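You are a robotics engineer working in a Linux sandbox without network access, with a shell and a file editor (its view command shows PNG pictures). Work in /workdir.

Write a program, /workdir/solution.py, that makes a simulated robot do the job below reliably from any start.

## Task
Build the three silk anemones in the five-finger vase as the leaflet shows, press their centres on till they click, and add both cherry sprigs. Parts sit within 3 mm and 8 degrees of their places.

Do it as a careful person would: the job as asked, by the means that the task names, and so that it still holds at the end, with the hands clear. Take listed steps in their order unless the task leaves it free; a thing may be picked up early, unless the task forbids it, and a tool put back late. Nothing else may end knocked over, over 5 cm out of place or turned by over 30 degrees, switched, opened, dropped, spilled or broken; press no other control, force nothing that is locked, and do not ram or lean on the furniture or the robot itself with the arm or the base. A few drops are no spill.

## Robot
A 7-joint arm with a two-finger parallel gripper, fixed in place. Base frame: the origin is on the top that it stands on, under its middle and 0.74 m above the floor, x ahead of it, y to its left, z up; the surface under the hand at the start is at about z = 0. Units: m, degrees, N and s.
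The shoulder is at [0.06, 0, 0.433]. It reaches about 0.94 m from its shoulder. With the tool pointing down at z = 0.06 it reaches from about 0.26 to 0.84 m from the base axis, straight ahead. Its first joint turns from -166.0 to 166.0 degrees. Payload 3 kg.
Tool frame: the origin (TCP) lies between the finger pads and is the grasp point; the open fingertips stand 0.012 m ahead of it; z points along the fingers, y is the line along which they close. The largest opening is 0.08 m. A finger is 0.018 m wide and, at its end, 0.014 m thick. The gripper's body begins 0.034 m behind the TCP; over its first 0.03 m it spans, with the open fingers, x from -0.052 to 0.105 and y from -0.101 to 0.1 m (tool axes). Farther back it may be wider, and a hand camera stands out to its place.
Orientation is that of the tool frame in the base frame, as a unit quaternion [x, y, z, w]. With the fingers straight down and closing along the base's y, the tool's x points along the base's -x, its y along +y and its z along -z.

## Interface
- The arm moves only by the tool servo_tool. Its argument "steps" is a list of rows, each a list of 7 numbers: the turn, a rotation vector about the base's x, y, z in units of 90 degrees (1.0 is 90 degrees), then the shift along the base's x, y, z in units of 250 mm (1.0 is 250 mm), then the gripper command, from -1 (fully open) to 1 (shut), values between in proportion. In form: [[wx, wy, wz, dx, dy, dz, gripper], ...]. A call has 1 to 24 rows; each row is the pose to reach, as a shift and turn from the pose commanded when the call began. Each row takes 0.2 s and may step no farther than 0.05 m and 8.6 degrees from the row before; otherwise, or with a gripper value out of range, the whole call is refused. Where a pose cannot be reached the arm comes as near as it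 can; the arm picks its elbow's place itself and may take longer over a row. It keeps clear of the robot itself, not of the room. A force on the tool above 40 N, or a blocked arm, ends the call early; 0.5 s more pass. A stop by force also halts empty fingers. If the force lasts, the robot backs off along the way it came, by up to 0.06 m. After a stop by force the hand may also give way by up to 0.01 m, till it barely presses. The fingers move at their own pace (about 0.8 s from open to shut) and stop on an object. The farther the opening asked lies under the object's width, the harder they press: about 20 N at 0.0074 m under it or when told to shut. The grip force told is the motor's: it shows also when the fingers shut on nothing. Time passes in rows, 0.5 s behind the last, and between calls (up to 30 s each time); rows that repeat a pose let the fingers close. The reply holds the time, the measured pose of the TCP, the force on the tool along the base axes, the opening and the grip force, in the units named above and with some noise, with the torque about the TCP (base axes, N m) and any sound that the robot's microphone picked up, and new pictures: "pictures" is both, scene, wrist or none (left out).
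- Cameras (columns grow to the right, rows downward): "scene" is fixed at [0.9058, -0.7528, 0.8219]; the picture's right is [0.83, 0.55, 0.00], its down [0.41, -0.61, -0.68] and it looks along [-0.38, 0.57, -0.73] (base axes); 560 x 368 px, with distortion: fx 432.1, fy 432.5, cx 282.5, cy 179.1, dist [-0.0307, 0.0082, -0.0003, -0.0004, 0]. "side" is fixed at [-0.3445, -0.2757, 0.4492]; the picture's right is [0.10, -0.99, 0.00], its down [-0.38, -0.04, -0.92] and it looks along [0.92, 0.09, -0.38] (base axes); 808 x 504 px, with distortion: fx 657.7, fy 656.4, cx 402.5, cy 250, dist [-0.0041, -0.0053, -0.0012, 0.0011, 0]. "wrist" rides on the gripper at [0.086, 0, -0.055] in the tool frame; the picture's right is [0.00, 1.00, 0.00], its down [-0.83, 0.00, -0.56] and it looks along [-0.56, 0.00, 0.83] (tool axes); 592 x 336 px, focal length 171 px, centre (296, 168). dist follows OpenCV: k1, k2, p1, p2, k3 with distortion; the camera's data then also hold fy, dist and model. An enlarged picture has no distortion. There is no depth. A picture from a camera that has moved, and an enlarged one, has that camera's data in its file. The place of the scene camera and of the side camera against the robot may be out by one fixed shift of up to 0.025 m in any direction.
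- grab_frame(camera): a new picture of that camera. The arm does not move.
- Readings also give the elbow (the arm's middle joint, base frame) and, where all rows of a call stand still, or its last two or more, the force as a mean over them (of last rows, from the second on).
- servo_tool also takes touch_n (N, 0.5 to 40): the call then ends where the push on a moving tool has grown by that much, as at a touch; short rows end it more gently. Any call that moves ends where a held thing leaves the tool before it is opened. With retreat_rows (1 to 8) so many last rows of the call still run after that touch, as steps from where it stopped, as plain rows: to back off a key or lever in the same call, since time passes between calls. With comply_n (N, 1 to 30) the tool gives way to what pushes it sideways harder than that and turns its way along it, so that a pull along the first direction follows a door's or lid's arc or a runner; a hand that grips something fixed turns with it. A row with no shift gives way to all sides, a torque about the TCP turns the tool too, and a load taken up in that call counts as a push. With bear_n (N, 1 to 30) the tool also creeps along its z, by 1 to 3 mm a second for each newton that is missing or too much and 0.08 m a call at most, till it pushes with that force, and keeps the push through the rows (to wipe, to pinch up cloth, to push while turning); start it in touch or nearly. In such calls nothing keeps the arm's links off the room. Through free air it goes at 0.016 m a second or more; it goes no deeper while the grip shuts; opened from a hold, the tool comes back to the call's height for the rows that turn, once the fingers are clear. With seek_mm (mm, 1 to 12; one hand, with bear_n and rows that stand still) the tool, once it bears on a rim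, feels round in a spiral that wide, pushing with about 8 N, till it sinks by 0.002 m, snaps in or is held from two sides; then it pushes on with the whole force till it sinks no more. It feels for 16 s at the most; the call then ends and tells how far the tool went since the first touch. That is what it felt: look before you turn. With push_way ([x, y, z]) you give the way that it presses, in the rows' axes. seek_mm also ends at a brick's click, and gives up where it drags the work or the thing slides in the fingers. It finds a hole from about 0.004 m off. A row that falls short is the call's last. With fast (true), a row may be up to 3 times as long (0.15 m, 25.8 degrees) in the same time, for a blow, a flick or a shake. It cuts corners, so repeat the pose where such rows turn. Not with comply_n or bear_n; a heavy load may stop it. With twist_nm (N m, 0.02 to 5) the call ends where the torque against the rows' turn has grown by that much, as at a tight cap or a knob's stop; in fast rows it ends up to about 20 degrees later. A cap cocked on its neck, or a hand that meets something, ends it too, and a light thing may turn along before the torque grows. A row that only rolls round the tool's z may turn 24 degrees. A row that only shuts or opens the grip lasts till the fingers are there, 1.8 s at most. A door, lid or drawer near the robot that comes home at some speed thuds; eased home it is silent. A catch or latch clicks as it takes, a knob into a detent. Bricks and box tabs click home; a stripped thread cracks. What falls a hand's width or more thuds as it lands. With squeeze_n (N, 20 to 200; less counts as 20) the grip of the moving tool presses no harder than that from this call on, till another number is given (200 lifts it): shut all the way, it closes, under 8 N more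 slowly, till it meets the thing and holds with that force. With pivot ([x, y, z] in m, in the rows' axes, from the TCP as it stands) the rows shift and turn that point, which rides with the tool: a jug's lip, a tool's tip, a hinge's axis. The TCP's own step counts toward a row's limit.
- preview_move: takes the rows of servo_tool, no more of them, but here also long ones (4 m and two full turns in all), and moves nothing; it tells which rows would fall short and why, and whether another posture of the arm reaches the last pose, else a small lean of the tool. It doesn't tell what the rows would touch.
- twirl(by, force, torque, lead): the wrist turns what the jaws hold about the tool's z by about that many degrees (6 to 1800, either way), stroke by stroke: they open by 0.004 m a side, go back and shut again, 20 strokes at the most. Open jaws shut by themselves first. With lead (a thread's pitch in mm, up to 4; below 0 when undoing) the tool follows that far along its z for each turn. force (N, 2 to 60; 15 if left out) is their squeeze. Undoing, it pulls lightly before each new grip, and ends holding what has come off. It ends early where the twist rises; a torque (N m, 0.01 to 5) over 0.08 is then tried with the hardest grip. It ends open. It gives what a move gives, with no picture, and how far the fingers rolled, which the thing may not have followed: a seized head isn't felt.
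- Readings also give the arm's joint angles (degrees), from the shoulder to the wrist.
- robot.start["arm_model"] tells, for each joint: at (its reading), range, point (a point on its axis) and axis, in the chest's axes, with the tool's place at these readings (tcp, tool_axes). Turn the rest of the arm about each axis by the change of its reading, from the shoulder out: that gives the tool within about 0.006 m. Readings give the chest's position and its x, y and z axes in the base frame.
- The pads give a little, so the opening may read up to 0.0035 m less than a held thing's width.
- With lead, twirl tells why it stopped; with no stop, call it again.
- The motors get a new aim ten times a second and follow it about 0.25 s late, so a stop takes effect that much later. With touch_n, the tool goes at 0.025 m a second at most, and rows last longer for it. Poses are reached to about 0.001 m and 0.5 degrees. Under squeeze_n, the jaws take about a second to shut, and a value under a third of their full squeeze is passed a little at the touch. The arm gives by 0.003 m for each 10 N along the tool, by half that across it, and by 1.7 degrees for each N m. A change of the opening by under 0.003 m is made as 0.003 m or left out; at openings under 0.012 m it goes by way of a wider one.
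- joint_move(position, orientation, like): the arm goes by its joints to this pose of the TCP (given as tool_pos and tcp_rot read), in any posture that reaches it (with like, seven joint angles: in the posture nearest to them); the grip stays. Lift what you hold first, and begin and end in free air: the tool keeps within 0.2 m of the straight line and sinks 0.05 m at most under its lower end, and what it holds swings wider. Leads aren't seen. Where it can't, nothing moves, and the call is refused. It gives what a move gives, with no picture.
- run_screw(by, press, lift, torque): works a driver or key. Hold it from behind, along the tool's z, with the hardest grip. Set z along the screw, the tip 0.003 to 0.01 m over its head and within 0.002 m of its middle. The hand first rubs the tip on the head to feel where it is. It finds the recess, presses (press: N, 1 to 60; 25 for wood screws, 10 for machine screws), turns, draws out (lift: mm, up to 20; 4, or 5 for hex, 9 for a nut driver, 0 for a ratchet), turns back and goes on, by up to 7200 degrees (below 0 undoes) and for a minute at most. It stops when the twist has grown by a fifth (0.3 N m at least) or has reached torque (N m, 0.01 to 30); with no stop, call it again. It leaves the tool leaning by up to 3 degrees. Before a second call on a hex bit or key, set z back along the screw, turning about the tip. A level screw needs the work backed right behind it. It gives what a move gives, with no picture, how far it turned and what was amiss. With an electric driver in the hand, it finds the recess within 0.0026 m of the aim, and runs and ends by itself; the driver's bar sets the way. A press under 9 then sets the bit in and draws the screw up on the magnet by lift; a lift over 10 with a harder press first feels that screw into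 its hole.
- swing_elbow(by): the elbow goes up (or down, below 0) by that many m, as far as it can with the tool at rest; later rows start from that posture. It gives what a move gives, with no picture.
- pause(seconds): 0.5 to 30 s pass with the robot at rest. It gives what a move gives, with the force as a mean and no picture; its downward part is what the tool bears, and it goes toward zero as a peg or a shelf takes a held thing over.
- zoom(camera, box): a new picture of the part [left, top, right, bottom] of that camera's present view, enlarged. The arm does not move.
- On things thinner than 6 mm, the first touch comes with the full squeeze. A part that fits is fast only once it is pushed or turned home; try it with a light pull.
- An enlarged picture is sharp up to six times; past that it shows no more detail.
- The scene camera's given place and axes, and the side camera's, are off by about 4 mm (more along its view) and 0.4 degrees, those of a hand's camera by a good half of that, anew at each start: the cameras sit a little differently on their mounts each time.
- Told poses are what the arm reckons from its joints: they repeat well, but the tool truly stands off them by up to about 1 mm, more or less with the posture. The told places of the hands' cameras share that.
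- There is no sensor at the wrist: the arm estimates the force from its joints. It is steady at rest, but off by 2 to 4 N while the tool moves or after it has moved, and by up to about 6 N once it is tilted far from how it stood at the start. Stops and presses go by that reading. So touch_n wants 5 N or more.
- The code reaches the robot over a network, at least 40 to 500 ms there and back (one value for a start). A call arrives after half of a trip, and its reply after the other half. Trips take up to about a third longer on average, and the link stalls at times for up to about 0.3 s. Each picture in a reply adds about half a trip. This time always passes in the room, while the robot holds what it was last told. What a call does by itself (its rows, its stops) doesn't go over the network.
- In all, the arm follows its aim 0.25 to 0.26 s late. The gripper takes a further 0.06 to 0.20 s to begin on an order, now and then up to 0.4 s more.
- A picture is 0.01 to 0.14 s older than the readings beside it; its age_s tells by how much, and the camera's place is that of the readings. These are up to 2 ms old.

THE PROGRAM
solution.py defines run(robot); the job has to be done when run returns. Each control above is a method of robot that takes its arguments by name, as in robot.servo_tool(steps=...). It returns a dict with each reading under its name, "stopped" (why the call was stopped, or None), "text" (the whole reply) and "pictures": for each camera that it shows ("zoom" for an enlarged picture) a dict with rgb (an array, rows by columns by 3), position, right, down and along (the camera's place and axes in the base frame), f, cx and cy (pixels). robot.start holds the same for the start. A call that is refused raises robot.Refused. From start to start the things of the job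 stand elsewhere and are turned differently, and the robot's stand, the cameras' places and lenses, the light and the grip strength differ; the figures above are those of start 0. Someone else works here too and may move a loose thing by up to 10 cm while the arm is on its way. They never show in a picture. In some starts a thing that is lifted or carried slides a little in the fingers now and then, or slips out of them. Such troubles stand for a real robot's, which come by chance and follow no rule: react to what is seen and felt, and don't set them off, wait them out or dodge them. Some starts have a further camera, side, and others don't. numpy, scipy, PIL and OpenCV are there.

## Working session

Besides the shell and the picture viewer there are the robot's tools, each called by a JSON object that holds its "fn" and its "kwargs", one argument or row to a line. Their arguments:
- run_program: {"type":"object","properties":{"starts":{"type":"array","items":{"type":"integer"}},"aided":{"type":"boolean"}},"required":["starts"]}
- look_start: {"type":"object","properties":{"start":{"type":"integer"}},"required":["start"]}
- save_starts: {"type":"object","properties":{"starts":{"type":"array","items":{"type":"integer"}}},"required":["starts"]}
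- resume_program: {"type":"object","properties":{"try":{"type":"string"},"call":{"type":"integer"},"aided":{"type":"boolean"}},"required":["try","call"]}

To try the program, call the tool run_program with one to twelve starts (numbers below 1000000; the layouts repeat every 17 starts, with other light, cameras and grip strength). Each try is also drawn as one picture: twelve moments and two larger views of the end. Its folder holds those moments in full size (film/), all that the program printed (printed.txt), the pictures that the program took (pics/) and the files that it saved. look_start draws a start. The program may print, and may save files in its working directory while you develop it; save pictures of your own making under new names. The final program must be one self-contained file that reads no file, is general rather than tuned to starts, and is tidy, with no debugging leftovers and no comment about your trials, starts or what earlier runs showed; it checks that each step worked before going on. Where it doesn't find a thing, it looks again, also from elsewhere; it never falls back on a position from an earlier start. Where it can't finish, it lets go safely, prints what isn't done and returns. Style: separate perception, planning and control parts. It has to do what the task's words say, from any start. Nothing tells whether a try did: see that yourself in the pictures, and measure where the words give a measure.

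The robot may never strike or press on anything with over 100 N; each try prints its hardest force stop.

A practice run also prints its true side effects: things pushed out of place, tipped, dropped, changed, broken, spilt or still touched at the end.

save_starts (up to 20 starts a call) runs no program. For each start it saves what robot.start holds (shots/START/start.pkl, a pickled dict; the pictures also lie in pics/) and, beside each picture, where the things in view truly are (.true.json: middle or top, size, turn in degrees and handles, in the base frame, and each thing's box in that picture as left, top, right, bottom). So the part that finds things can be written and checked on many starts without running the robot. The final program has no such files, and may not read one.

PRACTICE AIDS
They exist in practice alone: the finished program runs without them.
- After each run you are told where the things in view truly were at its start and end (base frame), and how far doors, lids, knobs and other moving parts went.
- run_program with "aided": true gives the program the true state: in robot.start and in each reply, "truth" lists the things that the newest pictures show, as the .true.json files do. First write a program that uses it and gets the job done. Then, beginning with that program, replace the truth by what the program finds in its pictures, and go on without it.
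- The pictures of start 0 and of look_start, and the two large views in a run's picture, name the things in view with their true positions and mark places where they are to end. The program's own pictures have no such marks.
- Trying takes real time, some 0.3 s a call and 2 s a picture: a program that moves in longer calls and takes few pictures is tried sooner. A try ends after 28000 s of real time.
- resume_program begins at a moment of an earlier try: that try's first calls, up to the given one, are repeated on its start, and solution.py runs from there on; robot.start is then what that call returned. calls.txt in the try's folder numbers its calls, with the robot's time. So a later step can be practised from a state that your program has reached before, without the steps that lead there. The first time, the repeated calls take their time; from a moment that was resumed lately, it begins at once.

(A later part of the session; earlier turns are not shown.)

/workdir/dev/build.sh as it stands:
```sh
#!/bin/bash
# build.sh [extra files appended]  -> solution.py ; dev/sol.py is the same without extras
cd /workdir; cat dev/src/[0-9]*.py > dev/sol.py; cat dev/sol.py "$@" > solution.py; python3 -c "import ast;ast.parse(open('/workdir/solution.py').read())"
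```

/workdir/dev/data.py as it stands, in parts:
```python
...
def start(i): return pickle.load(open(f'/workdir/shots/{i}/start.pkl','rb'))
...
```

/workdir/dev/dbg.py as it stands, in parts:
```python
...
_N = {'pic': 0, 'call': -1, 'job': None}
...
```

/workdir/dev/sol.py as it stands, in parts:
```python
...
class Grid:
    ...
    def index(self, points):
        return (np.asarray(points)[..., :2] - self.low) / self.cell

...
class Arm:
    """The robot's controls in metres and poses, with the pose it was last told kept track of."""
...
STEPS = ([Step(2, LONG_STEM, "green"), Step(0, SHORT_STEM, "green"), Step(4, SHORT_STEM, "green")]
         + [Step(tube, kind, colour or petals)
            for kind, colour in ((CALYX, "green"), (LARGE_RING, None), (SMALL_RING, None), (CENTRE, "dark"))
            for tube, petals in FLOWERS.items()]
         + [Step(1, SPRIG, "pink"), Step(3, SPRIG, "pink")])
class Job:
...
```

View /workdir/dev/m.png

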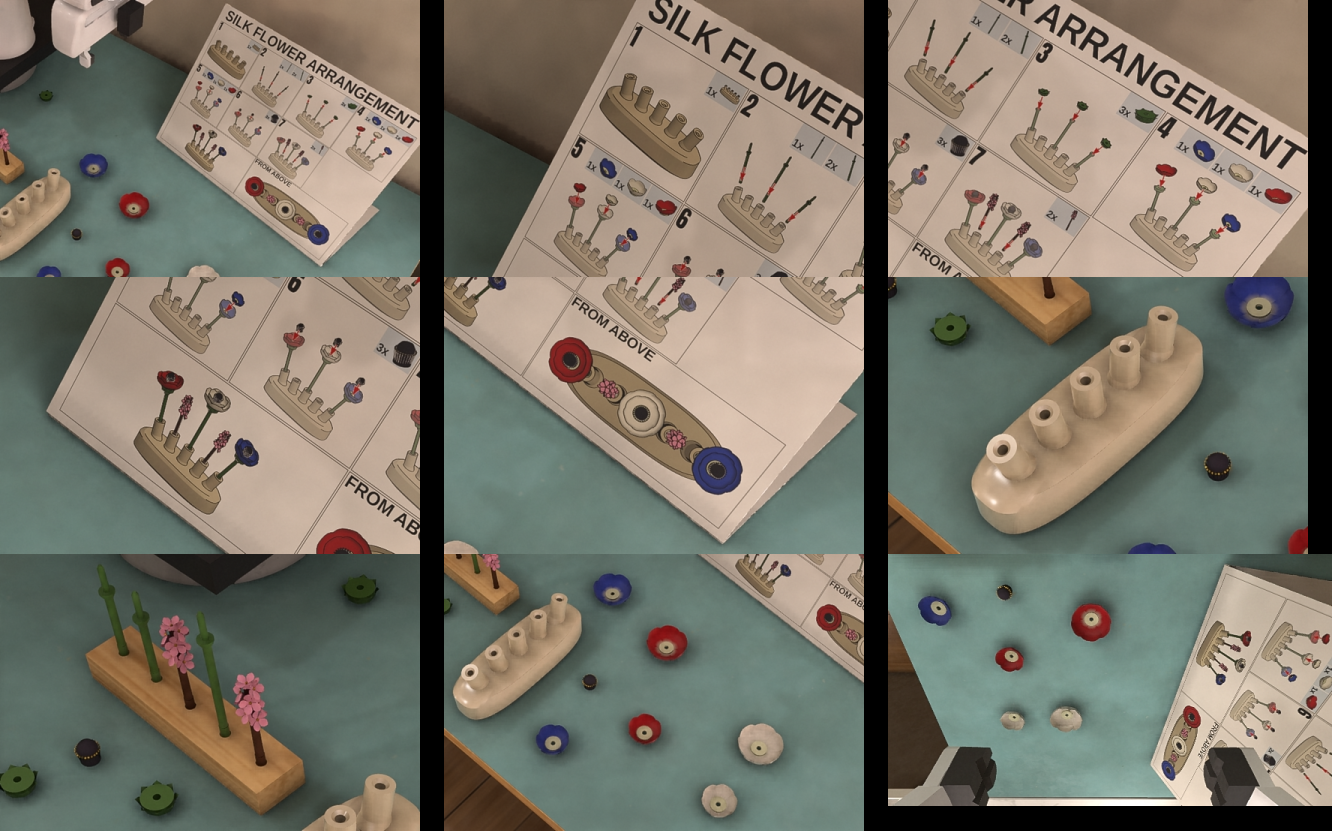

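```bash
cd /workdir; tail -n +80 dev/dbg.py; cat dev/src/30_kinematics.py
```

```text
            if n == 'servo_tool' and _N.get('last'):
                a, b = _N['last'], out
                de, dp = (np.linalg.norm(np.subtract(a[x], b[x])) for x in ('elbow', 'tool_pos'))
                if de > dp + 0.04: _log('   !! elbow swung', round(de, 3), round(dp, 3), np.round(a['joint angles']), np.round(b['joint angles']))
            if 'elbow' in out: _N['last'] = {x: out[x] for x in ('elbow', 'tool_pos', 'joint angles')}
            if n == 'joint_move':
                d = np.array(out['joint angles']) - k['like']
                if np.abs(d[[1, 3, 5]]).max() > 8 or np.abs(d).max() > 30: _log('   posture off', np.round(k['like']), np.round(d))
            return out
        return g
def run(robot):
    try: _runjob(_Proxy(robot))
    except Exception: _log(_tb.format_exc()[-1500:]); print('EXC', _tb.format_exc()[-60:])
_ff = fit_fallen
def fit_fallen(kind, *a):
    f = _ff(kind, *a); _log("FALLEN", kind.name, f and (f.middle * 1000, f.spot.axis)); return f
_fp = fit_perched
def fit_perched(seated, *a):
    f = _fp(seated, *a); _log("!! PERCHED", seated.kind.name, f and ((f.middle - seated.middle) * 1000, f.spot.axis)); return f

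# ======================================================================================
# Planning: the arm's kinematics and its shape
# ======================================================================================

def spins(axis, angles):
    """Rotations about one axis by many angles."""
    x, y, z = axis
    k = np.array([[0, -z, y], [z, 0, -x], [-y, x, 0]])
    angles = np.asarray(angles)[..., None, None]
    return np.eye(3) + np.sin(angles) * k + (1 - np.cos(angles)) * (k @ k)


def apply(rotations, vectors):
    return (rotations @ np.asarray(vectors)[..., None])[..., 0]


def swing(axis, start, end):
    """Angle about the axis that turns start towards end."""
    start, end = (v - np.multiply.outer(v @ axis, axis) for v in (start, end))
    return np.arctan2(np.cross(start, end) @ axis, np.sum(start * end, -1))


def swings_to_dot(axis, vector, other, value):
    """Both angles about the axis after which vector . other is the value; NaN if none."""
    fixed = (vector @ axis) * (other @ axis)
    size = np.linalg.norm(np.cross(vector, axis), axis=-1) * np.linalg.norm(np.cross(other, axis), axis=-1)
    ratio = (value - fixed) / np.maximum(size, 1e-12)
    spread = np.where(np.abs(ratio) <= 1, np.arccos(np.clip(ratio, -1, 1)), np.nan)
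    middle = swing(axis, vector, other)
    return middle + spread, middle - spread


class Kinematics:
    """Forward and inverse kinematics from the arm's own description; angles in radians."""

    SQUARE = np.radians([0.0, 0.0, 0.0, 90.0, 0.0, 90.0, 0.0])   # upper arm up, forearm level
    ROLLS = np.radians(np.arange(-204.0, 119.0, 4.0))
    # Spheres round the links in the square posture: link, middle from the shoulder, radius.
    SPHERES = np.array([
        (0, 0.0, 0.0, -0.305, 0.074), (0, 0.0, 0.0, -0.27, 0.078), (0, 0.0, 0.0, -0.235, 0.078),
        (0, -0.07, 0.0, -0.29, 0.085), (0, 0.0, 0.0, -0.195, 0.075),
        (0, 0.0, 0.0, -0.15, 0.07), (1, 0.0, -0.02, -0.08, 0.064), (1, 0.0, -0.03, 0.0, 0.063),
        (1, 0.0, -0.075, 0.0, 0.06), (2, 0.0, 0.03, 0.0, 0.063), (2, 0.0, 0.075, 0.0, 0.06),
        (2, 0.0, 0.02, 0.08, 0.064), (2, 0.0, 0.0, 0.16, 0.062),
        (3, 0.0, 0.0, 0.23, 0.065), (3, 0.083, 0.06, 0.316, 0.062), (4, 0.083, -0.06, 0.316, 0.062),
        (4, 0.17, 0.0, 0.398, 0.065), (5, 0.24, 0.0, 0.398, 0.06), (5, 0.3, 0.05, 0.398, 0.05),
        (5, 0.35, 0.08, 0.398, 0.04), (5, 0.4, 0.085, 0.398, 0.04), (5, 0.4665, 0.078, 0.398, 0.056),
        (5, 0.4665, 0.035, 0.398, 0.056), (6, 0.4665, -0.005, 0.398, 0.056),
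        (6, 0.51, -0.005, 0.398, 0.056), (6, 0.5545, 0.0, 0.435, 0.05), (6, 0.5545, 0.0, 0.385, 0.05)])
    TRUNK, FOREARM = slice(0, 13), slice(18, None)

    def __init__(self, start):
        model = start["arm_model"]
        chest = Pose(np.array(start["chest position"]), np.array(start["chest axes"]).T)
        self.limits = np.radians(model["range"])
        self.rest = np.radians(model["at"])
        self.points = chest.to_base(model["point"])
        self.axes = unit(np.array(model["axis"]) @ chest.R.T)
        self.tool = Pose(chest.to_base(model["tcp"]), chest.R @ np.array(model["tool_axes"]).T)
        R, t = self.links(self.SQUARE)
        self.tool = Pose(R[7] @ self.tool.p + t[7], R[7] @ self.tool.R)
        self.points, self.axes = apply(R[:7], self.points) + t[:7], apply(R[:7], self.axes)
        self.rest = self.SQUARE
        self.shoulder, self.elbow, self.wrist = self.points[[1, 3, 5]]

    def links(self, q):
        """Turn and shift of the base and of each link."""
        q = np.asarray(q)
        R, t = [np.broadcast_to(np.eye(3), q.shape[:-1] + (3, 3))], [np.zeros(q.shape[:-1] + (3,))]
        for i in range(7):
            step = spins(self.axes[i], q[..., i] - self.rest[i])
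            t.append(t[-1] + apply(R[-1], self.points[i] - step @ self.points[i]))
            R.append(R[-1] @ step)
        return np.stack(R, -3), np.stack(t, -2)

    def forward(self, q):
        R, t = self.links(q)
        return Pose(R[..., 7, :, :] @ self.tool.p + t[..., 7, :], R[..., 7, :, :] @ self.tool.R)

    def spheres(self, q):
        R, t = self.links(q)
        link = self.SPHERES[:, 0].astype(int)
        return apply(R[..., link, :, :], self.shoulder + self.SPHERES[:, 1:4]) + t[..., link, :]

    def inverse(self, pose, margin=np.radians(1.5), rolls=ROLLS):
        """The postures that reach the pose, one row each, sampled over the last joint."""
        a, shoulder, wrist = self.axes, self.shoulder, self.wrist
        whole = pose.R @ self.tool.R.T
        undo = spins(a[6], -rolls)
        R = whole @ undo
        centre = pose.p + (self.points[6] + undo @ (wrist - self.points[6]) - self.tool.p) @ whole.T
        upper, fore = shoulder - self.elbow, wrist - self.elbow
        span = np.sum((centre - shoulder) ** 2, -1)
        bends = swings_to_dot(a[3], fore, upper, (upper @ upper + fore @ fore - span) / 2)
        seen = apply(np.swapaxes(R, -1, -2), shoulder - centre)
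        found = []
        for q4 in bends:
            R4 = spins(a[3], q4)
            held = self.elbow + np.swapaxes(R4, -1, -2) @ upper - wrist
            for q6 in swings_to_dot(a[5], seen, a[4], held @ a[4]):
                R6 = spins(a[5], q6)
                q5 = swing(a[4], apply(R6, seen), held)
                R123 = R @ np.swapaxes(R4 @ spins(a[4], q5) @ R6, -1, -2)
                arm = R123 @ a[2]
                for q2 in swings_to_dot(a[1], a[2], a[0], arm @ a[0]):
                    R2 = spins(a[1], q2)
                    q1 = swing(a[0], R2 @ a[2], arm)
                    rest = np.swapaxes(spins(a[0], q1) @ R2, -1, -2) @ R123
                    q3 = swing(a[2], a[1], rest @ a[1])
                    found.append(np.stack([q1, q2, q3, q4, q5, q6, rolls], -1))
        q = np.concatenate(found) + self.SQUARE
        middle = self.limits.mean(1)
        q = (q - middle + np.pi) % (2 * np.pi) - np.pi + middle
        return q[np.all((q > self.limits[:, 0] + margin) & (q < self.limits[:, 1] - margin), 1)]

    def strain(self, q):
        """Low for an upright, untwisted posture that is far from the joints' ends."""
        room = np.minimum(q - self.limits[:, 0], self.limits[:, 1] - q)
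        tight = np.maximum(0, 1 - room / np.radians(10)) ** 2
        stretched = np.maximum(0, 1 - (q[..., 3] - np.radians(27)) / np.radians(25)) ** 2
        lean = np.sin(q[..., 1]) * np.sin(q[..., 2])
        return 0.25 * q[..., 2] ** 2 + 6 * lean ** 2 + 0.6 * q[..., 4] ** 2 + tight.sum(-1) + stretched


def hand_boxes(opening):
    """The hand as boxes in the tool frame: low corner and high corner. The first two are the pads."""
    y = opening / 2
    fingers = [((-0.009, y, -0.009), (0.009, y + 0.015, 0.012)),
               ((-0.0105, y, -0.02), (0.0105, y + 0.023, -0.005)),
               ((-0.0105, y, -0.036), (0.0105, y + 0.027, -0.018))]
    boxes = []
    for low, high in fingers:
        boxes += [(low, high), ((low[0], -high[1], low[2]), (high[0], -low[1], high[2]))]
    return np.array(boxes + [
        ((-0.021, -0.102, -0.125), (0.021, 0.104, -0.034)), ((-0.031, -0.05, -0.11), (0.031, 0.05, -0.06)),
        ((-0.053, -0.03, -0.082), (-0.02, 0.03, -0.044)), ((0.074, -0.014, -0.085), (0.107, 0.014, -0.046)),
        ((0.02, -0.007, -0.102), (0.08, 0.007, -0.068)), ((-0.044, -0.044, -0.17), (0.044, 0.044, -0.106)),
        ((0.0, -0.086, -0.152), (0.075, 0.0, -0.106))])


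CORNERS = np.array([(i, j, k) for i in (0, 1) for j in (0, 1) for k in (0, 1)])


def box_gaps(boxes, points):
    """Distance from each point to the nearest of the boxes."""
    best = np.full(points.shape[:-1], np.inf, np.float32)
    coordinates = np.moveaxis(points, -1, 0).astype(np.float32, order="C")
    for box in boxes.astype(np.float32):
        np.minimum(best, sum((x - np.clip(x, low, high)) ** 2 for x, low, high in zip(coordinates, *box)), out=best)
    return np.sqrt(best)


@dataclass
class Load:
    """A held part, in tool axes."""
    kind: Kind
    held: Spot

    @cached_property
    def points(self):
        return np.vstack([circle(self.held.at(height), self.held.axis, radius, 12)
                          for height, radius in self.kind.outline])

    def gaps(self, points):
        height = (points - self.held.foot) @ self.held.axis
        out = np.linalg.norm(points - self.held.at(height), axis=-1)
        return np.min([np.hypot(np.maximum(out - max(a, b), 0), height - np.clip(height, low, high))
                       for (low, a), (high, b) in zip(self.kind.outline, self.kind.outline[1:])], 0)


STAND = ((-0.24, -0.131, 0.065), (0.148, 0.22, 0.1))   # the plate that carries the arm, as a box


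def robot_stand():
    """The plate that carries the arm and the round foot under it, as spheres."""
    low, high = np.array(STAND) + [[0.006], [-0.006]]
    length, width, thickness = np.diag(high - low)
    sides = [sheet(corner, edge, thickness, 0.012) for corner, edge in
             ((low, length), (low, width), (low + width, length), (low + length, width))]
    top = sheet(low + 0.012, length * 0.935, width * 0.93, 0.024)
    foot = np.vstack([circle(UP * height, UP, 0.094, 40) for height in (0.008, 0.03, 0.052)])
    mast = segment([-0.19, 0.17, 0.1], [-0.19, 0.17, 0.9], 0.04)
    return np.vstack([balls(np.vstack(sides), 0.007), balls(top, 0.018), balls(foot, 0.018), balls(mast, 0.04)])


def crowding(gap, roomy):
    return np.maximum(0, 1 - gap / roomy) ** 2


class Space:
    """Obstacles (spheres, walls, the table top and the arm's stand) and the gaps that the robot keeps from them."""

    ARM_MARGIN = 0.012       # extra room for the links, as the arm picks its elbow's place itself
    OWN_MARGIN = 0.03        # the arm stops by itself when it comes this near its own trunk
    REACH = 0.87             # on the table, from under the shoulder
    TABLE_CREDIT = 0.004     # the table's height is known better than the places of things

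    def __init__(self, kinematics, spheres, walls=(), table=None):
        self.kin, self.walls, self.table = kinematics, list(walls), table
        self.spheres = np.vstack([robot_stand(), np.reshape(spheres, (-1, 4))])

    def _near(self, points, reach):
        points = points.reshape(-1, 3)
        centres = self.spheres[:, :3]
        inside = np.all((centres > points.min(0) - reach) & (centres < points.max(0) + reach), 1)
        return self.spheres[inside]

    def hand_gap(self, poses, opening, load=None, low_pads=False):
        """Least gap of the hand and its load for each of many poses."""
        boxes = hand_boxes(opening)
        own = np.vstack([*boxes[:, CORNERS, np.arange(3)]] + ([load.points] if load else []))
        bounds = np.array([(own.min(0), own.max(0))])
        corners = poses.p[:, None] + own @ np.swapaxes(poses.R, 1, 2)
        gap = corners[..., 2].min(1) + self.TABLE_CREDIT
        if low_pads:    # they may go right down to the table
            gap = np.where(gap > self.TABLE_CREDIT - 0.001, corners[:, 16:, 2].min(1) + self.TABLE_CREDIT, 0.0)
        for point, normal in self.walls:
            gap = np.minimum(gap, ((corners - point) @ normal).min(1))
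        for at in range(0, len(gap), 32):
            some = slice(at, at + 32)
            near = self._near(corners[some], 0.06)
            if len(near):
                local = (near[:, :3] - poses.p[some, None]) @ poses.R[some]
                gaps = box_gaps(bounds, local) - near[:, 3]
                close = gaps < 0.05
                exact = np.minimum(box_gaps(boxes, local[close]), load.gaps(local[close]) if load else np.inf)
                gaps[close] = exact - np.broadcast_to(near[:, 3], close.shape)[close]
                gap[some] = np.minimum(gap[some], gaps.min(1))
        return np.minimum(gap, 0.05)

    def arm_gap(self, q, opening=0.08):
        """Least gap of the links from the room, and of the hand and forearm from the trunk."""
        kin = self.kin
        centres, radii = kin.spheres(q), kin.SPHERES[:, 4]
        trunk, moving = centres[:, kin.TRUNK], centres[:, kin.TRUNK.stop:]
        sizes = radii[kin.TRUNK.stop:] + self.ARM_MARGIN
        gap = (moving[..., 2] - sizes).min(1)
        for point, normal in self.walls:
            gap = np.minimum(gap, ((moving - point) @ normal - sizes).min(1))
        near = self._near(moving, 0.13)
        if len(near):
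            apart = (cdist(moving.reshape(-1, 3), near[:, :3]) - near[:, 3]).min(1)
            gap = np.minimum(gap, (apart.reshape(len(q), -1) - sizes).min(1))
        apart = np.linalg.norm(centres[:, kin.FOREARM, None] - trunk[:, None], axis=-1)
        gap = np.minimum(gap, (apart - radii[kin.FOREARM, None] - radii[kin.TRUNK]).min((1, 2)) - self.OWN_MARGIN)
        tool = kin.forward(q)
        own = box_gaps(hand_boxes(opening), (trunk - tool.p[:, None]) @ tool.R) - radii[kin.TRUNK]
        return np.minimum(np.minimum(gap, own.min(1) - 0.8 * self.OWN_MARGIN), 0.05)

    def gap(self, q, opening, load=None):
        return np.minimum(self.arm_gap(q, opening), self.hand_gap(self.kin.forward(q), opening, load))

    def sight_gap(self, eyes, target):
        """How far the line from each eye to its target, or to the one target, passes from the obstacles."""
        near = self._near(np.vstack([eyes, target]), 0.04)
        if not len(near):
            return np.full(len(eyes), 0.05)
        way, rel = eyes - target, near[:, None, :3] - target
        share = np.clip(np.sum(rel * way, -1) / np.sum(way * way, 1), 0, 1)
        return (np.linalg.norm(rel - share[..., None] * way, axis=-1) - near[:, 3:]).min(0)

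    def hazard(self, points):
        """How likely a part that drops from each point is to leave the table or the arm's reach, or to hit a thing."""
        scatter = 0.025 + 0.2 * np.maximum(points[..., 2], 0)
        apart = cKDTree(self.spheres[:, :2]).query(points[..., :2])[0]
        spare = self.REACH - np.linalg.norm((points - self.kin.shoulder)[..., :2], axis=-1)
        room = np.maximum(np.minimum(self.table.room(points), spare), 0)
        return np.exp(-room / scatter) + 0.25 * np.exp(-apart / scatter)

    def posture(self, poses, opening, near, need=0.003):
        """The best posture at the first pose from which the arm can follow the others: (cost, q)."""
        kin = self.kin
        q = kin.inverse(poses[0])
        if not len(q):
            return None
        cost, gap = kin.strain(q) + 0.03 * np.sum((q - near) ** 2, 1), self.arm_gap(q, opening)
        best = [i for i in np.argsort(cost) if gap[i] >= need][:24]
        if not best:
            return None
        q, cost, gap = q[best], cost[best], gap[best]
        for pose in poses[1:]:
            later = kin.inverse(pose)
            if not len(later):
                return None
            apart = np.abs(q[:, None] - later)
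            apart[..., [0, 2]] *= np.clip(np.abs(q[:, None, 1:2]) * 2, 0.3, 1)
            apart = apart.max(2)
            travel = apart.min(1)
            # Where the joints have far to go, the arm may as well swing its elbow the other way.
            likely = apart <= np.maximum(np.minimum(2.5 * travel - 0.3, 0.8), travel)[:, None]
            gaps = np.full(len(later), np.inf)
            gaps[likely.any(0)] = self.arm_gap(later[likely.any(0)], opening)
            gap = np.minimum(gap, np.where(likely, gaps, np.inf).min(1))
            cost = (cost + 0.5 * kin.strain(later[apart.argmin(1)])
                    + np.where(travel < 0.45, (np.maximum(travel - 0.22, 0) / 0.1) ** 2, np.inf))
        cost = np.where(gap >= need, cost + crowding(gap, 0.025) + 5 * crowding(gap, 0.015), np.inf)
        return (cost.min(), q[cost.argmin()]) if np.isfinite(cost.min()) else None


class PathPlanner:
    """A short way through joint space between two postures that keeps a margin from things."""

    LEVERS = np.array([0.7, 0.7, 0.4, 0.5, 0.3, 0.35, 0.12])   # the most that a radian moves the hand

    def __init__(self, space, opening, load, start, goal, margin):
        self.space, self.kin, self.opening, self.load, self.margin = space, space.kin, opening, load, margin
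        self.ends, self.limits = np.array([start, goal]), (self.kin.limits + [0.05, -0.05]).T
        self.end_poses, self.end_gaps = self.kin.forward(self.ends), space.gap(self.ends, opening, load)

    def _clear(self, q):
        """Near an end that stands closer to things than the margin, that much gap will do."""
        tool, ends = self.kin.forward(q), self.end_poses
        apart = (np.linalg.norm(tool.p[:, None] - ends.p, axis=-1)
                 + 0.1 * np.linalg.norm(tool.R[:, None] - ends.R, axis=(2, 3)))
        need = np.minimum(self.margin, (self.end_gaps + 5 * self.margin * apart).min(1) - 0.002)
        return self.space.gap(q, self.opening, self.load) >= need

    def _steps(self, a, b):
        return np.linspace(a, b, int(np.abs(b - a) @ self.LEVERS / 0.015) + 3)

    def _free(self, a, b):
        q = self._steps(a, b)
        return self._clear(q[2::6]).all() and self._clear(q).all()

    def _nearest(self, pose, q):
        """The posture at the pose that is most like this one, in a list; empty if there is none."""
        options = self.kin.inverse(pose, np.radians(2.5))
        return list(options[np.argsort(np.sum((options - q) ** 2, 1) + 0.3 * self.kin.strain(options))[:1]])

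    def _lifted(self, q):
        pose = self.kin.forward(q)
        out = unit((pose.p - self.kin.shoulder) * [1, 1, 0])
        reach = (pose.p - self.kin.shoulder) @ out
        upright = frame_about(-pose.R[:, 2]).T @ pose.R
        found = []
        for height in (0.05, 0.1, 0.16, 0.23, 0.32):
            ease = out * np.clip(np.clip(reach, 0.38, 0.65) - reach, -height, height)
            for option in (pose.shifted(UP * height), pose.shifted(-pose.R[:, 2] * height),
                           pose.shifted(UP * height + ease), Pose(pose.p + UP * height + ease, upright)):
                found += self._nearest(option, q) if option.p[2] < 0.56 else []
        return found

    def _lengths(self, nodes):
        places = self.kin.forward(nodes).p
        return (np.linalg.norm((nodes[:, None] - nodes) * [1, 1, 0.6, 0.8, 0.5, 0.6, 0.3], axis=-1)
                + 4 * np.linalg.norm(places[:, None] - places, axis=-1) + 0.25)

    def _shortest(self, between):
        """The shortest free way from end to end over any of these postures."""
        between = np.reshape(between, (-1, 7))
        nodes = np.vstack([self.ends, between[self._clear(between)]]) if len(between) else self.ends
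        length, checked = self._lengths(nodes), set()
        for _ in range(120):
            cost, before = dijkstra(length, indices=0, return_predecessors=True)
            if not np.isfinite(cost[1]):
                return None
            way = [1]
            while way[0] != 0:
                way.insert(0, before[way[0]])
            for i, j in zip(way, way[1:]):
                if (i, j) not in checked and not self._free(nodes[i], nodes[j]):
                    length[i, j] = length[j, i] = 0
                    break
                checked.add((i, j))
            else:
                return list(nodes[way])
        return None

    def _grow(self, tree, target, most):
        """Grow a tree (a list of ways from its root) towards a posture; the new way, if any."""
        way = min(tree, key=lambda way: np.abs(way[-1] - target) @ self.LEVERS)
        q = self._steps(way[-1], target)[1:most]
        count = np.append(self._clear(q), False).argmin()
        if count:
            tree.append(way + [q[count - 1]])
        return tree[-1] if count else None

    def _explored(self):
        """A way found by growing random trees from both ends, then straightened."""
        random, trees = np.random.default_rng(0), [[[q]] for q in self.ends]
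        for round_ in range(500):
            side = round_ % 2
            middle = self.ends[0] + random.random() * (self.ends[1] - self.ends[0])
            target = middle + random.normal([0, -0.3, 0, -0.3, 0, 0.3, 0], [0.5, 0.4, 0.3, 0.4, 0.3, 0.5, 0.9])
            here = self._grow(trees[side], np.clip(target, *self.limits), 12)
            there = here and self._grow(trees[1 - side], here[-1], None)
            if there and np.allclose(there[-1], here[-1]):
                way = there + here[-2::-1] if side else here + there[-2::-1]
                return self._straightened(way, random)
        return None

    def _straightened(self, way, random):
        for _ in range(80):
            i, j = np.sort(random.integers(0, len(way) - 1, 2))
            a, b = (way[k] + random.random() * (way[k + 1] - way[k]) for k in (i, j))
            if j > i and self._free(a, b):
                way = way[:i + 1] + [a, b] + way[j + 1:]
        kept = [0]
        while kept[-1] < len(way) - 1:
            kept.append(next((j for j in range(len(way) - 1, kept[-1] + 1, -1)
                              if self._free(way[kept[-1]], way[j])), kept[-1] + 1))
        return [way[k] for k in kept]

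    def _hops(self, a, b):
        """Split a straight joint move till the tool stays near its straight line."""
        p = self.kin.forward(np.linspace(a, b, 9)).p
        bulge = np.linalg.norm(p - np.linspace(p[0], p[-1], 9), axis=1).max()
        if bulge < 4 * self.margin and p[:, 2].min() > min(p[0, 2], p[-1, 2]) - 0.025 and np.abs(b - a).max() < 2.4:
            return [b]
        return self._hops(a, (a + b) / 2) + self._hops((a + b) / 2, b)

    def _way(self, trail):
        """The postures to pass through; the trail shows the way out of a corner."""
        way = self._shortest([])
        if way is not None:
            return way
        lifted = [q for end in self.ends for q in self._lifted(end) if self._free(end, q)]
        aside = [end + np.eye(7)[0] * swing for end in self.ends for swing in (-0.7, -0.35, 0.35, 0.7)]
        return (self._shortest(lifted)
                or self._shortest(lifted + aside + [q for side in aside for q in self._lifted(side)[2::4]])
                or self._shortest(lifted + trail[-25:])
                or self._explored())

    def plan(self, trail):
        """The postures to go to one by one, the goal last; None if there is no way."""
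        way = self._way(trail)
        return way and [q for a, b in zip(way, way[1:]) for q in self._hops(a, b)]


class CarryPlanner(PathPlanner):
    """A way on which a load comes to little harm if it drops: low, over free table and in short, slow hops."""

    HOP = 0.04

    def _places(self, q):
        tool = self.kin.forward(q)
        return tool.p + tool.R @ self.load.held.foot

    def _lengths(self, nodes):
        places = self._places(np.linspace(nodes[:, None], nodes, 7))
        runs = np.linalg.norm(np.diff(places, axis=0), axis=-1)
        return super()._lengths(nodes) + 60 * np.sum(runs * self.space.hazard((places[1:] + places[:-1]) / 2), 0)

    def _sheltered(self):
        """Postures beside the straight way, most of them nearer to the table's middle."""
        table, ends, found = self.space.table, self._places(self.ends), []
        low, high = np.sort(ends[:, 2])
        for share in (0.0, 0.25, 0.5, 0.75, 1.0):
            q, place = (pair[0] + share * (pair[1] - pair[0]) for pair in (self.ends, ends))
            R, inward = self.kin.forward(q).R, -np.sign(table.local(place)[1]) * table.across
            for aside, height in product((-0.07, 0.0, 0.08, 0.16), (low, (low + high) / 2, high + 0.01, high + 0.1)):
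                target = place * [1, 1, 0] + inward * aside + UP * height
                found += self._nearest(Pose(target - R @ self.load.held.foot, R), q)
        return found

    def _way(self, trail):
        way = super()._way(trail)
        if way is None or np.linalg.norm(np.subtract(*self._places(self.ends))) < 2 * self.HOP:
            return way
        way, random = self._shortest(way[1:-1] + self._sheltered()) or way, np.random.default_rng(0)
        for _ in range(4):
            q = np.concatenate([np.linspace(a, b, 10) for a, b in zip(way, way[1:])])
            hazard = self.space.hazard(self._places(q))
            if hazard.max() < hazard[[0, -1]].max() + 0.15:
                break
            beside = q[random.choice(len(q), 80, p=hazard / hazard.sum())] + random.normal(0, 0.12, (80, 7))
            way = self._shortest(way[1:-1] + list(np.clip(beside, *self.limits))) or way
        return way

    def _hops(self, a, b):
        run = np.linalg.norm(np.diff(self._places(np.linspace(a, b, 9)), axis=0), axis=1).sum()
        q = np.linspace(a, b, int(run / self.HOP) + 2)
        return [hop for a, b in zip(q, q[1:]) for hop in PathPlanner._hops(self, a, b)]


def find_way(space, opening, load, start, goal, trail):
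    for margin in (0.022, 0.008):
        way = (CarryPlanner if load else PathPlanner)(space, opening, load, start, goal, margin).plan(trail)
        if way:
            return way
    return None
```

```bash
cd /workdir; cat > dev/jlog.py <<'E'

_jm = Arm.joint_move
def _jm1(self, pose, q):
    q0 = self.q.copy(); r = _jm(self, pose, q)
    print(_N['call'], r, *np.degrees(np.r_[q0, q, self.q]).round(1), *self.force, self.opening, file=_JL, flush=True)
    return r
_JL = open('joints.txt', 'w')
Arm.joint_move = _jm1
E
echo "STEPS[:] = STEPS[:6]" > dev/six.py; dev/build.sh dev/dbg.py dev/jlog.py dev/six.py; python3 -c "print(1017%17)"
```

```text
14
```

{"fn": "run_program", "kwargs": {
  "starts": [1017,218],
  "aided": true
}}

```text
start 1017: the program ran to its end; ended at 44 s after 25 calls; force stops 0; side effects: none; picture: runs/085_start1017/film.png
truly, at the start (base frame, m): five-finger vase middle [0.393, -0.195, 0.04], turned -180.0 degrees; short flower stem middle [0.064, -0.153, 0.065], turned -6.0 degrees; calyx middle [-0.019, -0.188, 0.005], turned 17.0 degrees; large petal ring middle [0.403, -0.397, 0.009], turned -15.0 degrees; small petal ring middle [0.716, -0.273, 0.008], turned -37.0 degrees; long flower stem middle [0.195, -0.167, 0.083], turned -6.0 degrees; calyx middle [0.394, -0.096, 0.005], turned 112.0 degrees; large petal ring middle [0.831, -0.208, 0.009], turned 25.0 degrees; small petal ring middle [0.556, -0.246, 0.008], turned -12.0 degrees; short flower stem middle [0.108, -0.157, 0.065], turned -6.0 degrees; calyx middle [0.271, -0.408, 0.005], turned 153.0 degrees; large petal ring middle [0.559, -0.361, 0.009], turned 108.0 degrees; small petal ring middle [0.748, -0.403, 0.008], turned -32.0 degrees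; cherry blossom sprig middle [0.239, -0.171, 0.063], turned -6.0 degrees; cherry blossom sprig middle [0.152, -0.162, 0.063], turned -6.0 degrees; flower centre middle [0.188, -0.034, 0.01], turned 127.0 degrees
truly, at the end (base frame, m): five-finger vase middle [0.393, -0.195, 0.04], turned -180.0 degrees; short flower stem middle [0.064, -0.153, 0.065], turned -6.0 degrees; calyx middle [-0.019, -0.188, 0.005], turned 17.0 degrees; large petal ring middle [0.403, -0.397, 0.009], turned -15.0 degrees; small petal ring middle [0.716, -0.273, 0.008], turned -37.0 degrees; long flower stem middle [0.195, -0.167, 0.083], turned -6.0 degrees; calyx middle [0.394, -0.096, 0.005], turned 112.0 degrees; large petal ring middle [0.831, -0.208, 0.009], turned 25.0 degrees; small petal ring middle [0.556, -0.246, 0.008], turned -12.0 degrees; short flower stem middle [0.108, -0.157, 0.065], turned -6.0 degrees; calyx middle [0.271, -0.408, 0.005], turned 153.0 degrees; large petal ring middle [0.559, -0.361, 0.009], turned 108.0 degrees; small petal ring middle [0.748, -0.403, 0.008], turned -32.0 degrees; cherry blossom sprig middle [0.239, -0.171, 0.063], turned -6.0 degrees; cherry blossom sprig middle [0.152, -0.162, 0.063], turned -6.0 degrees; flower centre middle [0.188, -0.034, 0.01], turned 127.0 degrees
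EXC ^^^^^^^^^^^^^^
ValueError: max() iterable argument is empty

start 218: the program ran to its end; ended at 38 s after 24 calls; force stops 0; side effects: none; picture: runs/085_start218/film.png
truly, at the start (base frame, m): five-finger vase middle [0.393, -0.195, 0.04], turned -180.0 degrees; short flower stem middle [0.064, -0.153, 0.065], turned -6.0 degrees; calyx middle [-0.019, -0.188, 0.005], turned 17.0 degrees; large petal ring middle [0.403, -0.397, 0.009], turned -15.0 degrees; small petal ring middle [0.716, -0.272, 0.008], turned -37.0 degrees; long flower stem middle [0.195, -0.167, 0.083], turned -6.0 degrees; calyx middle [0.394, -0.096, 0.005], turned 112.0 degrees; large petal ring middle [0.831, -0.208, 0.009], turned 25.0 degrees; small petal ring middle [0.556, -0.246, 0.008], turned -12.0 degrees; short flower stem middle [0.108, -0.157, 0.065], turned -6.0 degrees; calyx middle [0.271, -0.408, 0.005], turned 153.0 degrees; large petal ring middle [0.559, -0.361, 0.009], turned 108.0 degrees; small petal ring middle [0.748, -0.403, 0.008], turned -32.0 degrees; cherry blossom sprig middle [0.239, -0.171, 0.063], turned -6.0 degrees; cherry blossom sprig middle [0.152, -0.162, 0.063], turned -6.0 degrees; flower centre middle [0.188, -0.034, 0.01], turned 127.0 degrees
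truly, at the end (base frame, m): five-finger vase middle [0.393, -0.195, 0.04], turned -180.0 degrees; short flower stem middle [0.064, -0.153, 0.065], turned -6.0 degrees; calyx middle [-0.019, -0.188, 0.005], turned 17.0 degrees; large petal ring middle [0.403, -0.397, 0.009], turned -15.0 degrees; small petal ring middle [0.716, -0.272, 0.008], turned -37.0 degrees; long flower stem middle [0.195, -0.167, 0.083], turned -6.0 degrees; calyx middle [0.394, -0.096, 0.005], turned 112.0 degrees; large petal ring middle [0.831, -0.208, 0.009], turned 25.0 degrees; small petal ring middle [0.556, -0.246, 0.008], turned -12.0 degrees; short flower stem middle [0.108, -0.157, 0.065], turned -6.0 degrees; calyx middle [0.271, -0.408, 0.005], turned 153.0 degrees; large petal ring middle [0.559, -0.361, 0.009], turned 108.0 degrees; small petal ring middle [0.748, -0.403, 0.008], turned -32.0 degrees; cherry blossom sprig middle [0.239, -0.171, 0.063], turned -6.0 degrees; cherry blossom sprig middle [0.152, -0.162, 0.063], turned -6.0 degrees; flower centre middle [0.188, -0.034, 0.01], turned 127.0 degrees
EXC ^^^^^^^^^^^^^^
ValueError: max() iterable argument is empty
```

```bash
cd /workdir; cat > dev/six.py <<'E'

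_ds = Job.do_step
def _ds1(self, step):
    if STEPS.index(step) >= 6: raise RuntimeError('stop')
    return _ds(self, step)
Job.do_step = _ds1
E
dev/build.sh dev/dbg.py dev/jlog.py dev/six.py
```

```text
(no output)
```

{"fn": "run_program", "kwargs": {
  "starts": [1017],
  "aided": true
}}

```text
start 1017: the program ran to its end; ended at 439 s after 314 calls; force stops 0; side effects: none; picture: runs/086_start1017/film.png
truly, at the start (base frame, m): five-finger vase middle [0.393, -0.195, 0.04], turned -180.0 degrees; short flower stem middle [0.064, -0.153, 0.065], turned -6.0 degrees; calyx middle [-0.019, -0.188, 0.005], turned 17.0 degrees; large petal ring middle [0.403, -0.397, 0.009], turned -15.0 degrees; small petal ring middle [0.716, -0.273, 0.008], turned -37.0 degrees; long flower stem middle [0.195, -0.167, 0.083], turned -6.0 degrees; calyx middle [0.394, -0.096, 0.005], turned 112.0 degrees; large petal ring middle [0.831, -0.208, 0.009], turned 25.0 degrees; small petal ring middle [0.556, -0.246, 0.008], turned -12.0 degrees; short flower stem middle [0.108, -0.157, 0.065], turned -6.0 degrees; calyx middle [0.271, -0.408, 0.005], turned 153.0 degrees; large petal ring middle [0.559, -0.361, 0.009], turned 108.0 degrees; small petal ring middle [0.748, -0.403, 0.008], turned -32.0 degrees; cherry blossom sprig middle [0.239, -0.171, 0.063], turned -6.0 degrees; cherry blossom sprig middle [0.152, -0.162, 0.063], turned -6.0 degrees; flower centre middle [0.188, -0.034, 0.01], turned 127.0 degrees
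truly, at the end (base frame, m): five-finger vase middle [0.429, -0.154, 0.04], turned -178.0 degrees; short flower stem middle [0.337, -0.157, 0.106], turned 88.0 degrees; calyx middle [0.533, -0.151, 0.142], turned 25.0 degrees; large petal ring middle [0.403, -0.397, 0.009], turned -15.0 degrees; small petal ring middle [0.716, -0.273, 0.008], turned -37.0 degrees; long flower stem middle [0.429, -0.154, 0.126], turned -26.0 degrees; calyx middle [0.429, -0.154, 0.182], turned -17.0 degrees; large petal ring middle [0.831, -0.208, 0.009], turned 25.0 degrees; small petal ring middle [0.556, -0.246, 0.008], turned -12.0 degrees; short flower stem middle [0.522, -0.152, 0.106], turned -40.0 degrees; calyx middle [0.326, -0.157, 0.142], turned 172.0 degrees; large petal ring middle [0.559, -0.361, 0.009], turned 108.0 degrees; small petal ring middle [0.748, -0.403, 0.008], turned -32.0 degrees; cherry blossom sprig middle [0.239, -0.171, 0.063], turned -6.0 degrees; cherry blossom sprig middle [0.152, -0.162, 0.063], turned -6.0 degrees; flower centre middle [0.188, -0.034, 0.01], turned 127.0 degrees
EXC               ^^^^^^^^^^^^^^^^^^^^^^^^^^
RuntimeError: stop
```

```bash
cd /workdir; cat > solution.py <<'E'
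import cv2, numpy as np
def run(robot):
    print(robot.start['text'][:1200])
    for cam in ('scene', 'side', 'wrist'):
        try:
            r = robot.grab_frame(camera=cam); cv2.imwrite(f'at_{cam}.png', np.asarray(r['pictures'][cam]['rgb'])[:, :, ::-1])
        except Exception as e: print(cam, 'no')
E
```

```text
(no output)
```

{"fn": "resume_program", "kwargs": {
  "try": "084_start1017",
  "call": 157,
  "aided": true
}}

```text
start 1017: the program ran to its end; ended at 222 s after 3 calls; force stops 0; side effects: none; picture: runs/087_start1017/film.png
truly, at the start (base frame, m): five-finger vase middle [0.393, -0.195, 0.04], turned -180.0 degrees; short flower stem middle [0.064, -0.153, 0.065], turned -6.0 degrees; calyx middle [-0.019, -0.188, 0.005], turned 17.0 degrees; large petal ring middle [0.403, -0.397, 0.009], turned -15.0 degrees; small petal ring middle [0.716, -0.273, 0.008], turned -37.0 degrees; long flower stem middle [0.195, -0.167, 0.083], turned -6.0 degrees; calyx middle [0.394, -0.096, 0.005], turned 112.0 degrees; large petal ring middle [0.831, -0.208, 0.009], turned 25.0 degrees; small petal ring middle [0.556, -0.246, 0.008], turned -12.0 degrees; short flower stem middle [0.108, -0.157, 0.065], turned -6.0 degrees; calyx middle [0.271, -0.408, 0.005], turned 153.0 degrees; large petal ring middle [0.559, -0.361, 0.009], turned 108.0 degrees; small petal ring middle [0.748, -0.403, 0.008], turned -32.0 degrees; cherry blossom sprig middle [0.239, -0.171, 0.063], turned -6.0 degrees; cherry blossom sprig middle [0.152, -0.162, 0.063], turned -6.0 degrees; flower centre middle [0.188, -0.034, 0.01], turned 127.0 degrees
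truly, at the end (base frame, m): five-finger vase middle [0.393, -0.195, 0.04], turned -180.0 degrees; short flower stem middle [0.301, -0.195, 0.106], turned 79.0 degrees; calyx middle [-0.019, -0.188, 0.005], turned 17.0 degrees; large petal ring middle [0.403, -0.397, 0.009], turned -15.0 degrees; small petal ring middle [0.716, -0.273, 0.008], turned -37.0 degrees; long flower stem middle [0.393, -0.195, 0.126], turned 4.0 degrees; calyx middle [0.394, -0.096, 0.005], turned 112.0 degrees; large petal ring middle [0.831, -0.208, 0.009], turned 25.0 degrees; small petal ring middle [0.556, -0.246, 0.008], turned -12.0 degrees; short flower stem middle [0.485, -0.195, 0.106], turned -18.0 degrees; calyx middle [0.29, -0.195, 0.142], turned 162.0 degrees; large petal ring middle [0.559, -0.361, 0.009], turned 108.0 degrees; small petal ring middle [0.748, -0.403, 0.008], turned -32.0 degrees; cherry blossom sprig middle [0.239, -0.171, 0.063], turned -6.0 degrees; cherry blossom sprig middle [0.152, -0.162, 0.063], turned -6.0 degrees; flower centre middle [0.188, -0.034, 0.01], turned 127.0 degrees
clock: 220.8
tool_pos: [0.5273, -0.0114, 0.3727]
tcp_rot: [0.137, 0.973, 0.097, 0.159]
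contact_force: [-0.4, -0.9, 0.4]
moment: [-0.18, -0.25, -0.03]
grip_width: 0.0429
gripper_force: 0.0
joint angles: [-6.5, -16.1, 4.7, 151.7, 23.4, 26.5, -5.0]
elbow: [0.0521, 0.0079, 0.759]
chest position: [-0.0, -0.0, 0.4331]
chest axes: [[1.0, 0.0001, 0.0], [-0.0001, 1.0, 0.0], [0.0, 0.0, 1.0]]
```

{"fn": "resume_program", "kwargs": {
  "try": "084_start1017",
  "call": 158,
  "aided": true
}}

```text
start 1017: the program ran to its end; ended at 223 s after 3 calls; force stops 0; side effects: none; picture: runs/088_start1017/film.png
truly, at the start (base frame, m): five-finger vase middle [0.393, -0.195, 0.04], turned -180.0 degrees; short flower stem middle [0.064, -0.153, 0.065], turned -6.0 degrees; calyx middle [-0.019, -0.188, 0.005], turned 17.0 degrees; large petal ring middle [0.403, -0.397, 0.009], turned -15.0 degrees; small petal ring middle [0.716, -0.273, 0.008], turned -37.0 degrees; long flower stem middle [0.195, -0.167, 0.083], turned -6.0 degrees; calyx middle [0.394, -0.096, 0.005], turned 112.0 degrees; large petal ring middle [0.831, -0.208, 0.009], turned 25.0 degrees; small petal ring middle [0.556, -0.246, 0.008], turned -12.0 degrees; short flower stem middle [0.108, -0.157, 0.065], turned -6.0 degrees; calyx middle [0.271, -0.408, 0.005], turned 153.0 degrees; large petal ring middle [0.559, -0.361, 0.009], turned 108.0 degrees; small petal ring middle [0.748, -0.403, 0.008], turned -32.0 degrees; cherry blossom sprig middle [0.239, -0.171, 0.063], turned -6.0 degrees; cherry blossom sprig middle [0.152, -0.162, 0.063], turned -6.0 degrees; flower centre middle [0.188, -0.034, 0.01], turned 127.0 degrees
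truly, at the end (base frame, m): five-finger vase middle [0.393, -0.195, 0.04], turned -180.0 degrees; short flower stem middle [0.301, -0.195, 0.106], turned 79.0 degrees; calyx middle [-0.019, -0.188, 0.005], turned 17.0 degrees; large petal ring middle [0.403, -0.397, 0.009], turned -15.0 degrees; small petal ring middle [0.716, -0.273, 0.008], turned -37.0 degrees; long flower stem middle [0.393, -0.195, 0.126], turned 4.0 degrees; calyx middle [0.394, -0.096, 0.005], turned 112.0 degrees; large petal ring middle [0.831, -0.208, 0.009], turned 25.0 degrees; small petal ring middle [0.556, -0.246, 0.008], turned -12.0 degrees; short flower stem middle [0.485, -0.195, 0.106], turned -18.0 degrees; calyx middle [0.29, -0.195, 0.142], turned 162.0 degrees; large petal ring middle [0.559, -0.361, 0.009], turned 108.0 degrees; small petal ring middle [0.748, -0.403, 0.008], turned -32.0 degrees; cherry blossom sprig middle [0.239, -0.171, 0.063], turned -6.0 degrees; cherry blossom sprig middle [0.152, -0.162, 0.063], turned -6.0 degrees; flower centre middle [0.188, -0.034, 0.01], turned 127.0 degrees
clock: 222.1
tool_pos: [0.4788, 0.0449, 0.2422]
tcp_rot: [0.135, 0.986, 0.071, 0.062]
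contact_force: [1.4, -0.2, -0.2]
moment: [0.07, -0.08, 0.01]
grip_width: 0.0429
gripper_force: 0.0
joint angles: [-2.9, -1.8, 10.5, 157.3, 22.5, 16.6, 2.2]
elbow: [0.1321, 0.0109, 0.751]
chest position: [-0.0, -0.0001, 0.4331]
chest axes: [[1.0, 0.0, 0.0], [0.0, 1.0, 0.0], [0.0, 0.0, 1.0]]
```

{"fn": "resume_program", "kwargs": {
  "try": "084_start1017",
  "call": 159,
  "aided": true
}}

```text
start 1017: the program ran to its end; ended at 224 s after 3 calls; force stops 1, the hardest at 50 N; side effects: fl leaflet is still touched; picture: runs/089_start1017/film.png
truly, at the start (base frame, m): five-finger vase middle [0.393, -0.195, 0.04], turned -180.0 degrees; short flower stem middle [0.064, -0.153, 0.065], turned -6.0 degrees; calyx middle [-0.019, -0.188, 0.005], turned 17.0 degrees; large petal ring middle [0.403, -0.397, 0.009], turned -15.0 degrees; small petal ring middle [0.716, -0.273, 0.008], turned -37.0 degrees; long flower stem middle [0.195, -0.167, 0.083], turned -6.0 degrees; calyx middle [0.394, -0.096, 0.005], turned 112.0 degrees; large petal ring middle [0.831, -0.208, 0.009], turned 25.0 degrees; small petal ring middle [0.556, -0.246, 0.008], turned -12.0 degrees; short flower stem middle [0.108, -0.157, 0.065], turned -6.0 degrees; calyx middle [0.271, -0.408, 0.005], turned 153.0 degrees; large petal ring middle [0.559, -0.361, 0.009], turned 108.0 degrees; small petal ring middle [0.748, -0.403, 0.008], turned -32.0 degrees; cherry blossom sprig middle [0.239, -0.171, 0.063], turned -6.0 degrees; cherry blossom sprig middle [0.152, -0.162, 0.063], turned -6.0 degrees; flower centre middle [0.188, -0.034, 0.01], turned 127.0 degrees
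truly, at the end (base frame, m): five-finger vase middle [0.393, -0.195, 0.04], turned -180.0 degrees; short flower stem middle [0.301, -0.195, 0.106], turned 79.0 degrees; calyx middle [-0.019, -0.188, 0.005], turned 17.0 degrees; large petal ring middle [0.403, -0.397, 0.009], turned -15.0 degrees; small petal ring middle [0.716, -0.273, 0.008], turned -37.0 degrees; long flower stem middle [0.393, -0.195, 0.126], turned 4.0 degrees; calyx middle [0.394, -0.096, 0.005], turned 112.0 degrees; large petal ring middle [0.831, -0.208, 0.009], turned 25.0 degrees; small petal ring middle [0.556, -0.246, 0.008], turned -12.0 degrees; short flower stem middle [0.485, -0.195, 0.106], turned -18.0 degrees; calyx middle [0.29, -0.195, 0.142], turned 162.0 degrees; large petal ring middle [0.559, -0.361, 0.009], turned 108.0 degrees; small petal ring middle [0.748, -0.403, 0.008], turned -32.0 degrees; cherry blossom sprig middle [0.239, -0.171, 0.063], turned -6.0 degrees; cherry blossom sprig middle [0.152, -0.162, 0.063], turned -6.0 degrees; flower centre middle [0.188, -0.034, 0.01], turned 127.0 degrees
clock: 223.3
tool_pos: [0.4745, 0.0446, 0.2138]
tcp_rot: [0.186, 0.979, 0.05, 0.063]
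contact_force: [1.5, -1.0, 14.6]
moment: [-0.34, -0.49, -0.05]
grip_width: 0.0429
gripper_force: 0.0
joint angles: [5.5, 3.2, 2.5, 158.1, 16.6, 10.5, 13.4]
elbow: [0.1591, 0.0129, 0.744]
chest position: [-0.0001, -0.0001, 0.4331]
chest axes: [[1.0, 0.0, 0.0002], [0.0, 1.0, 0.0], [-0.0002, 0.0, 1.0]]
stops so far: 1, the hardest at 50 N
stopped: the force on the tool passed its limit at 50 N (the readings are from after the stop); the commanded pose is now the measured one
```

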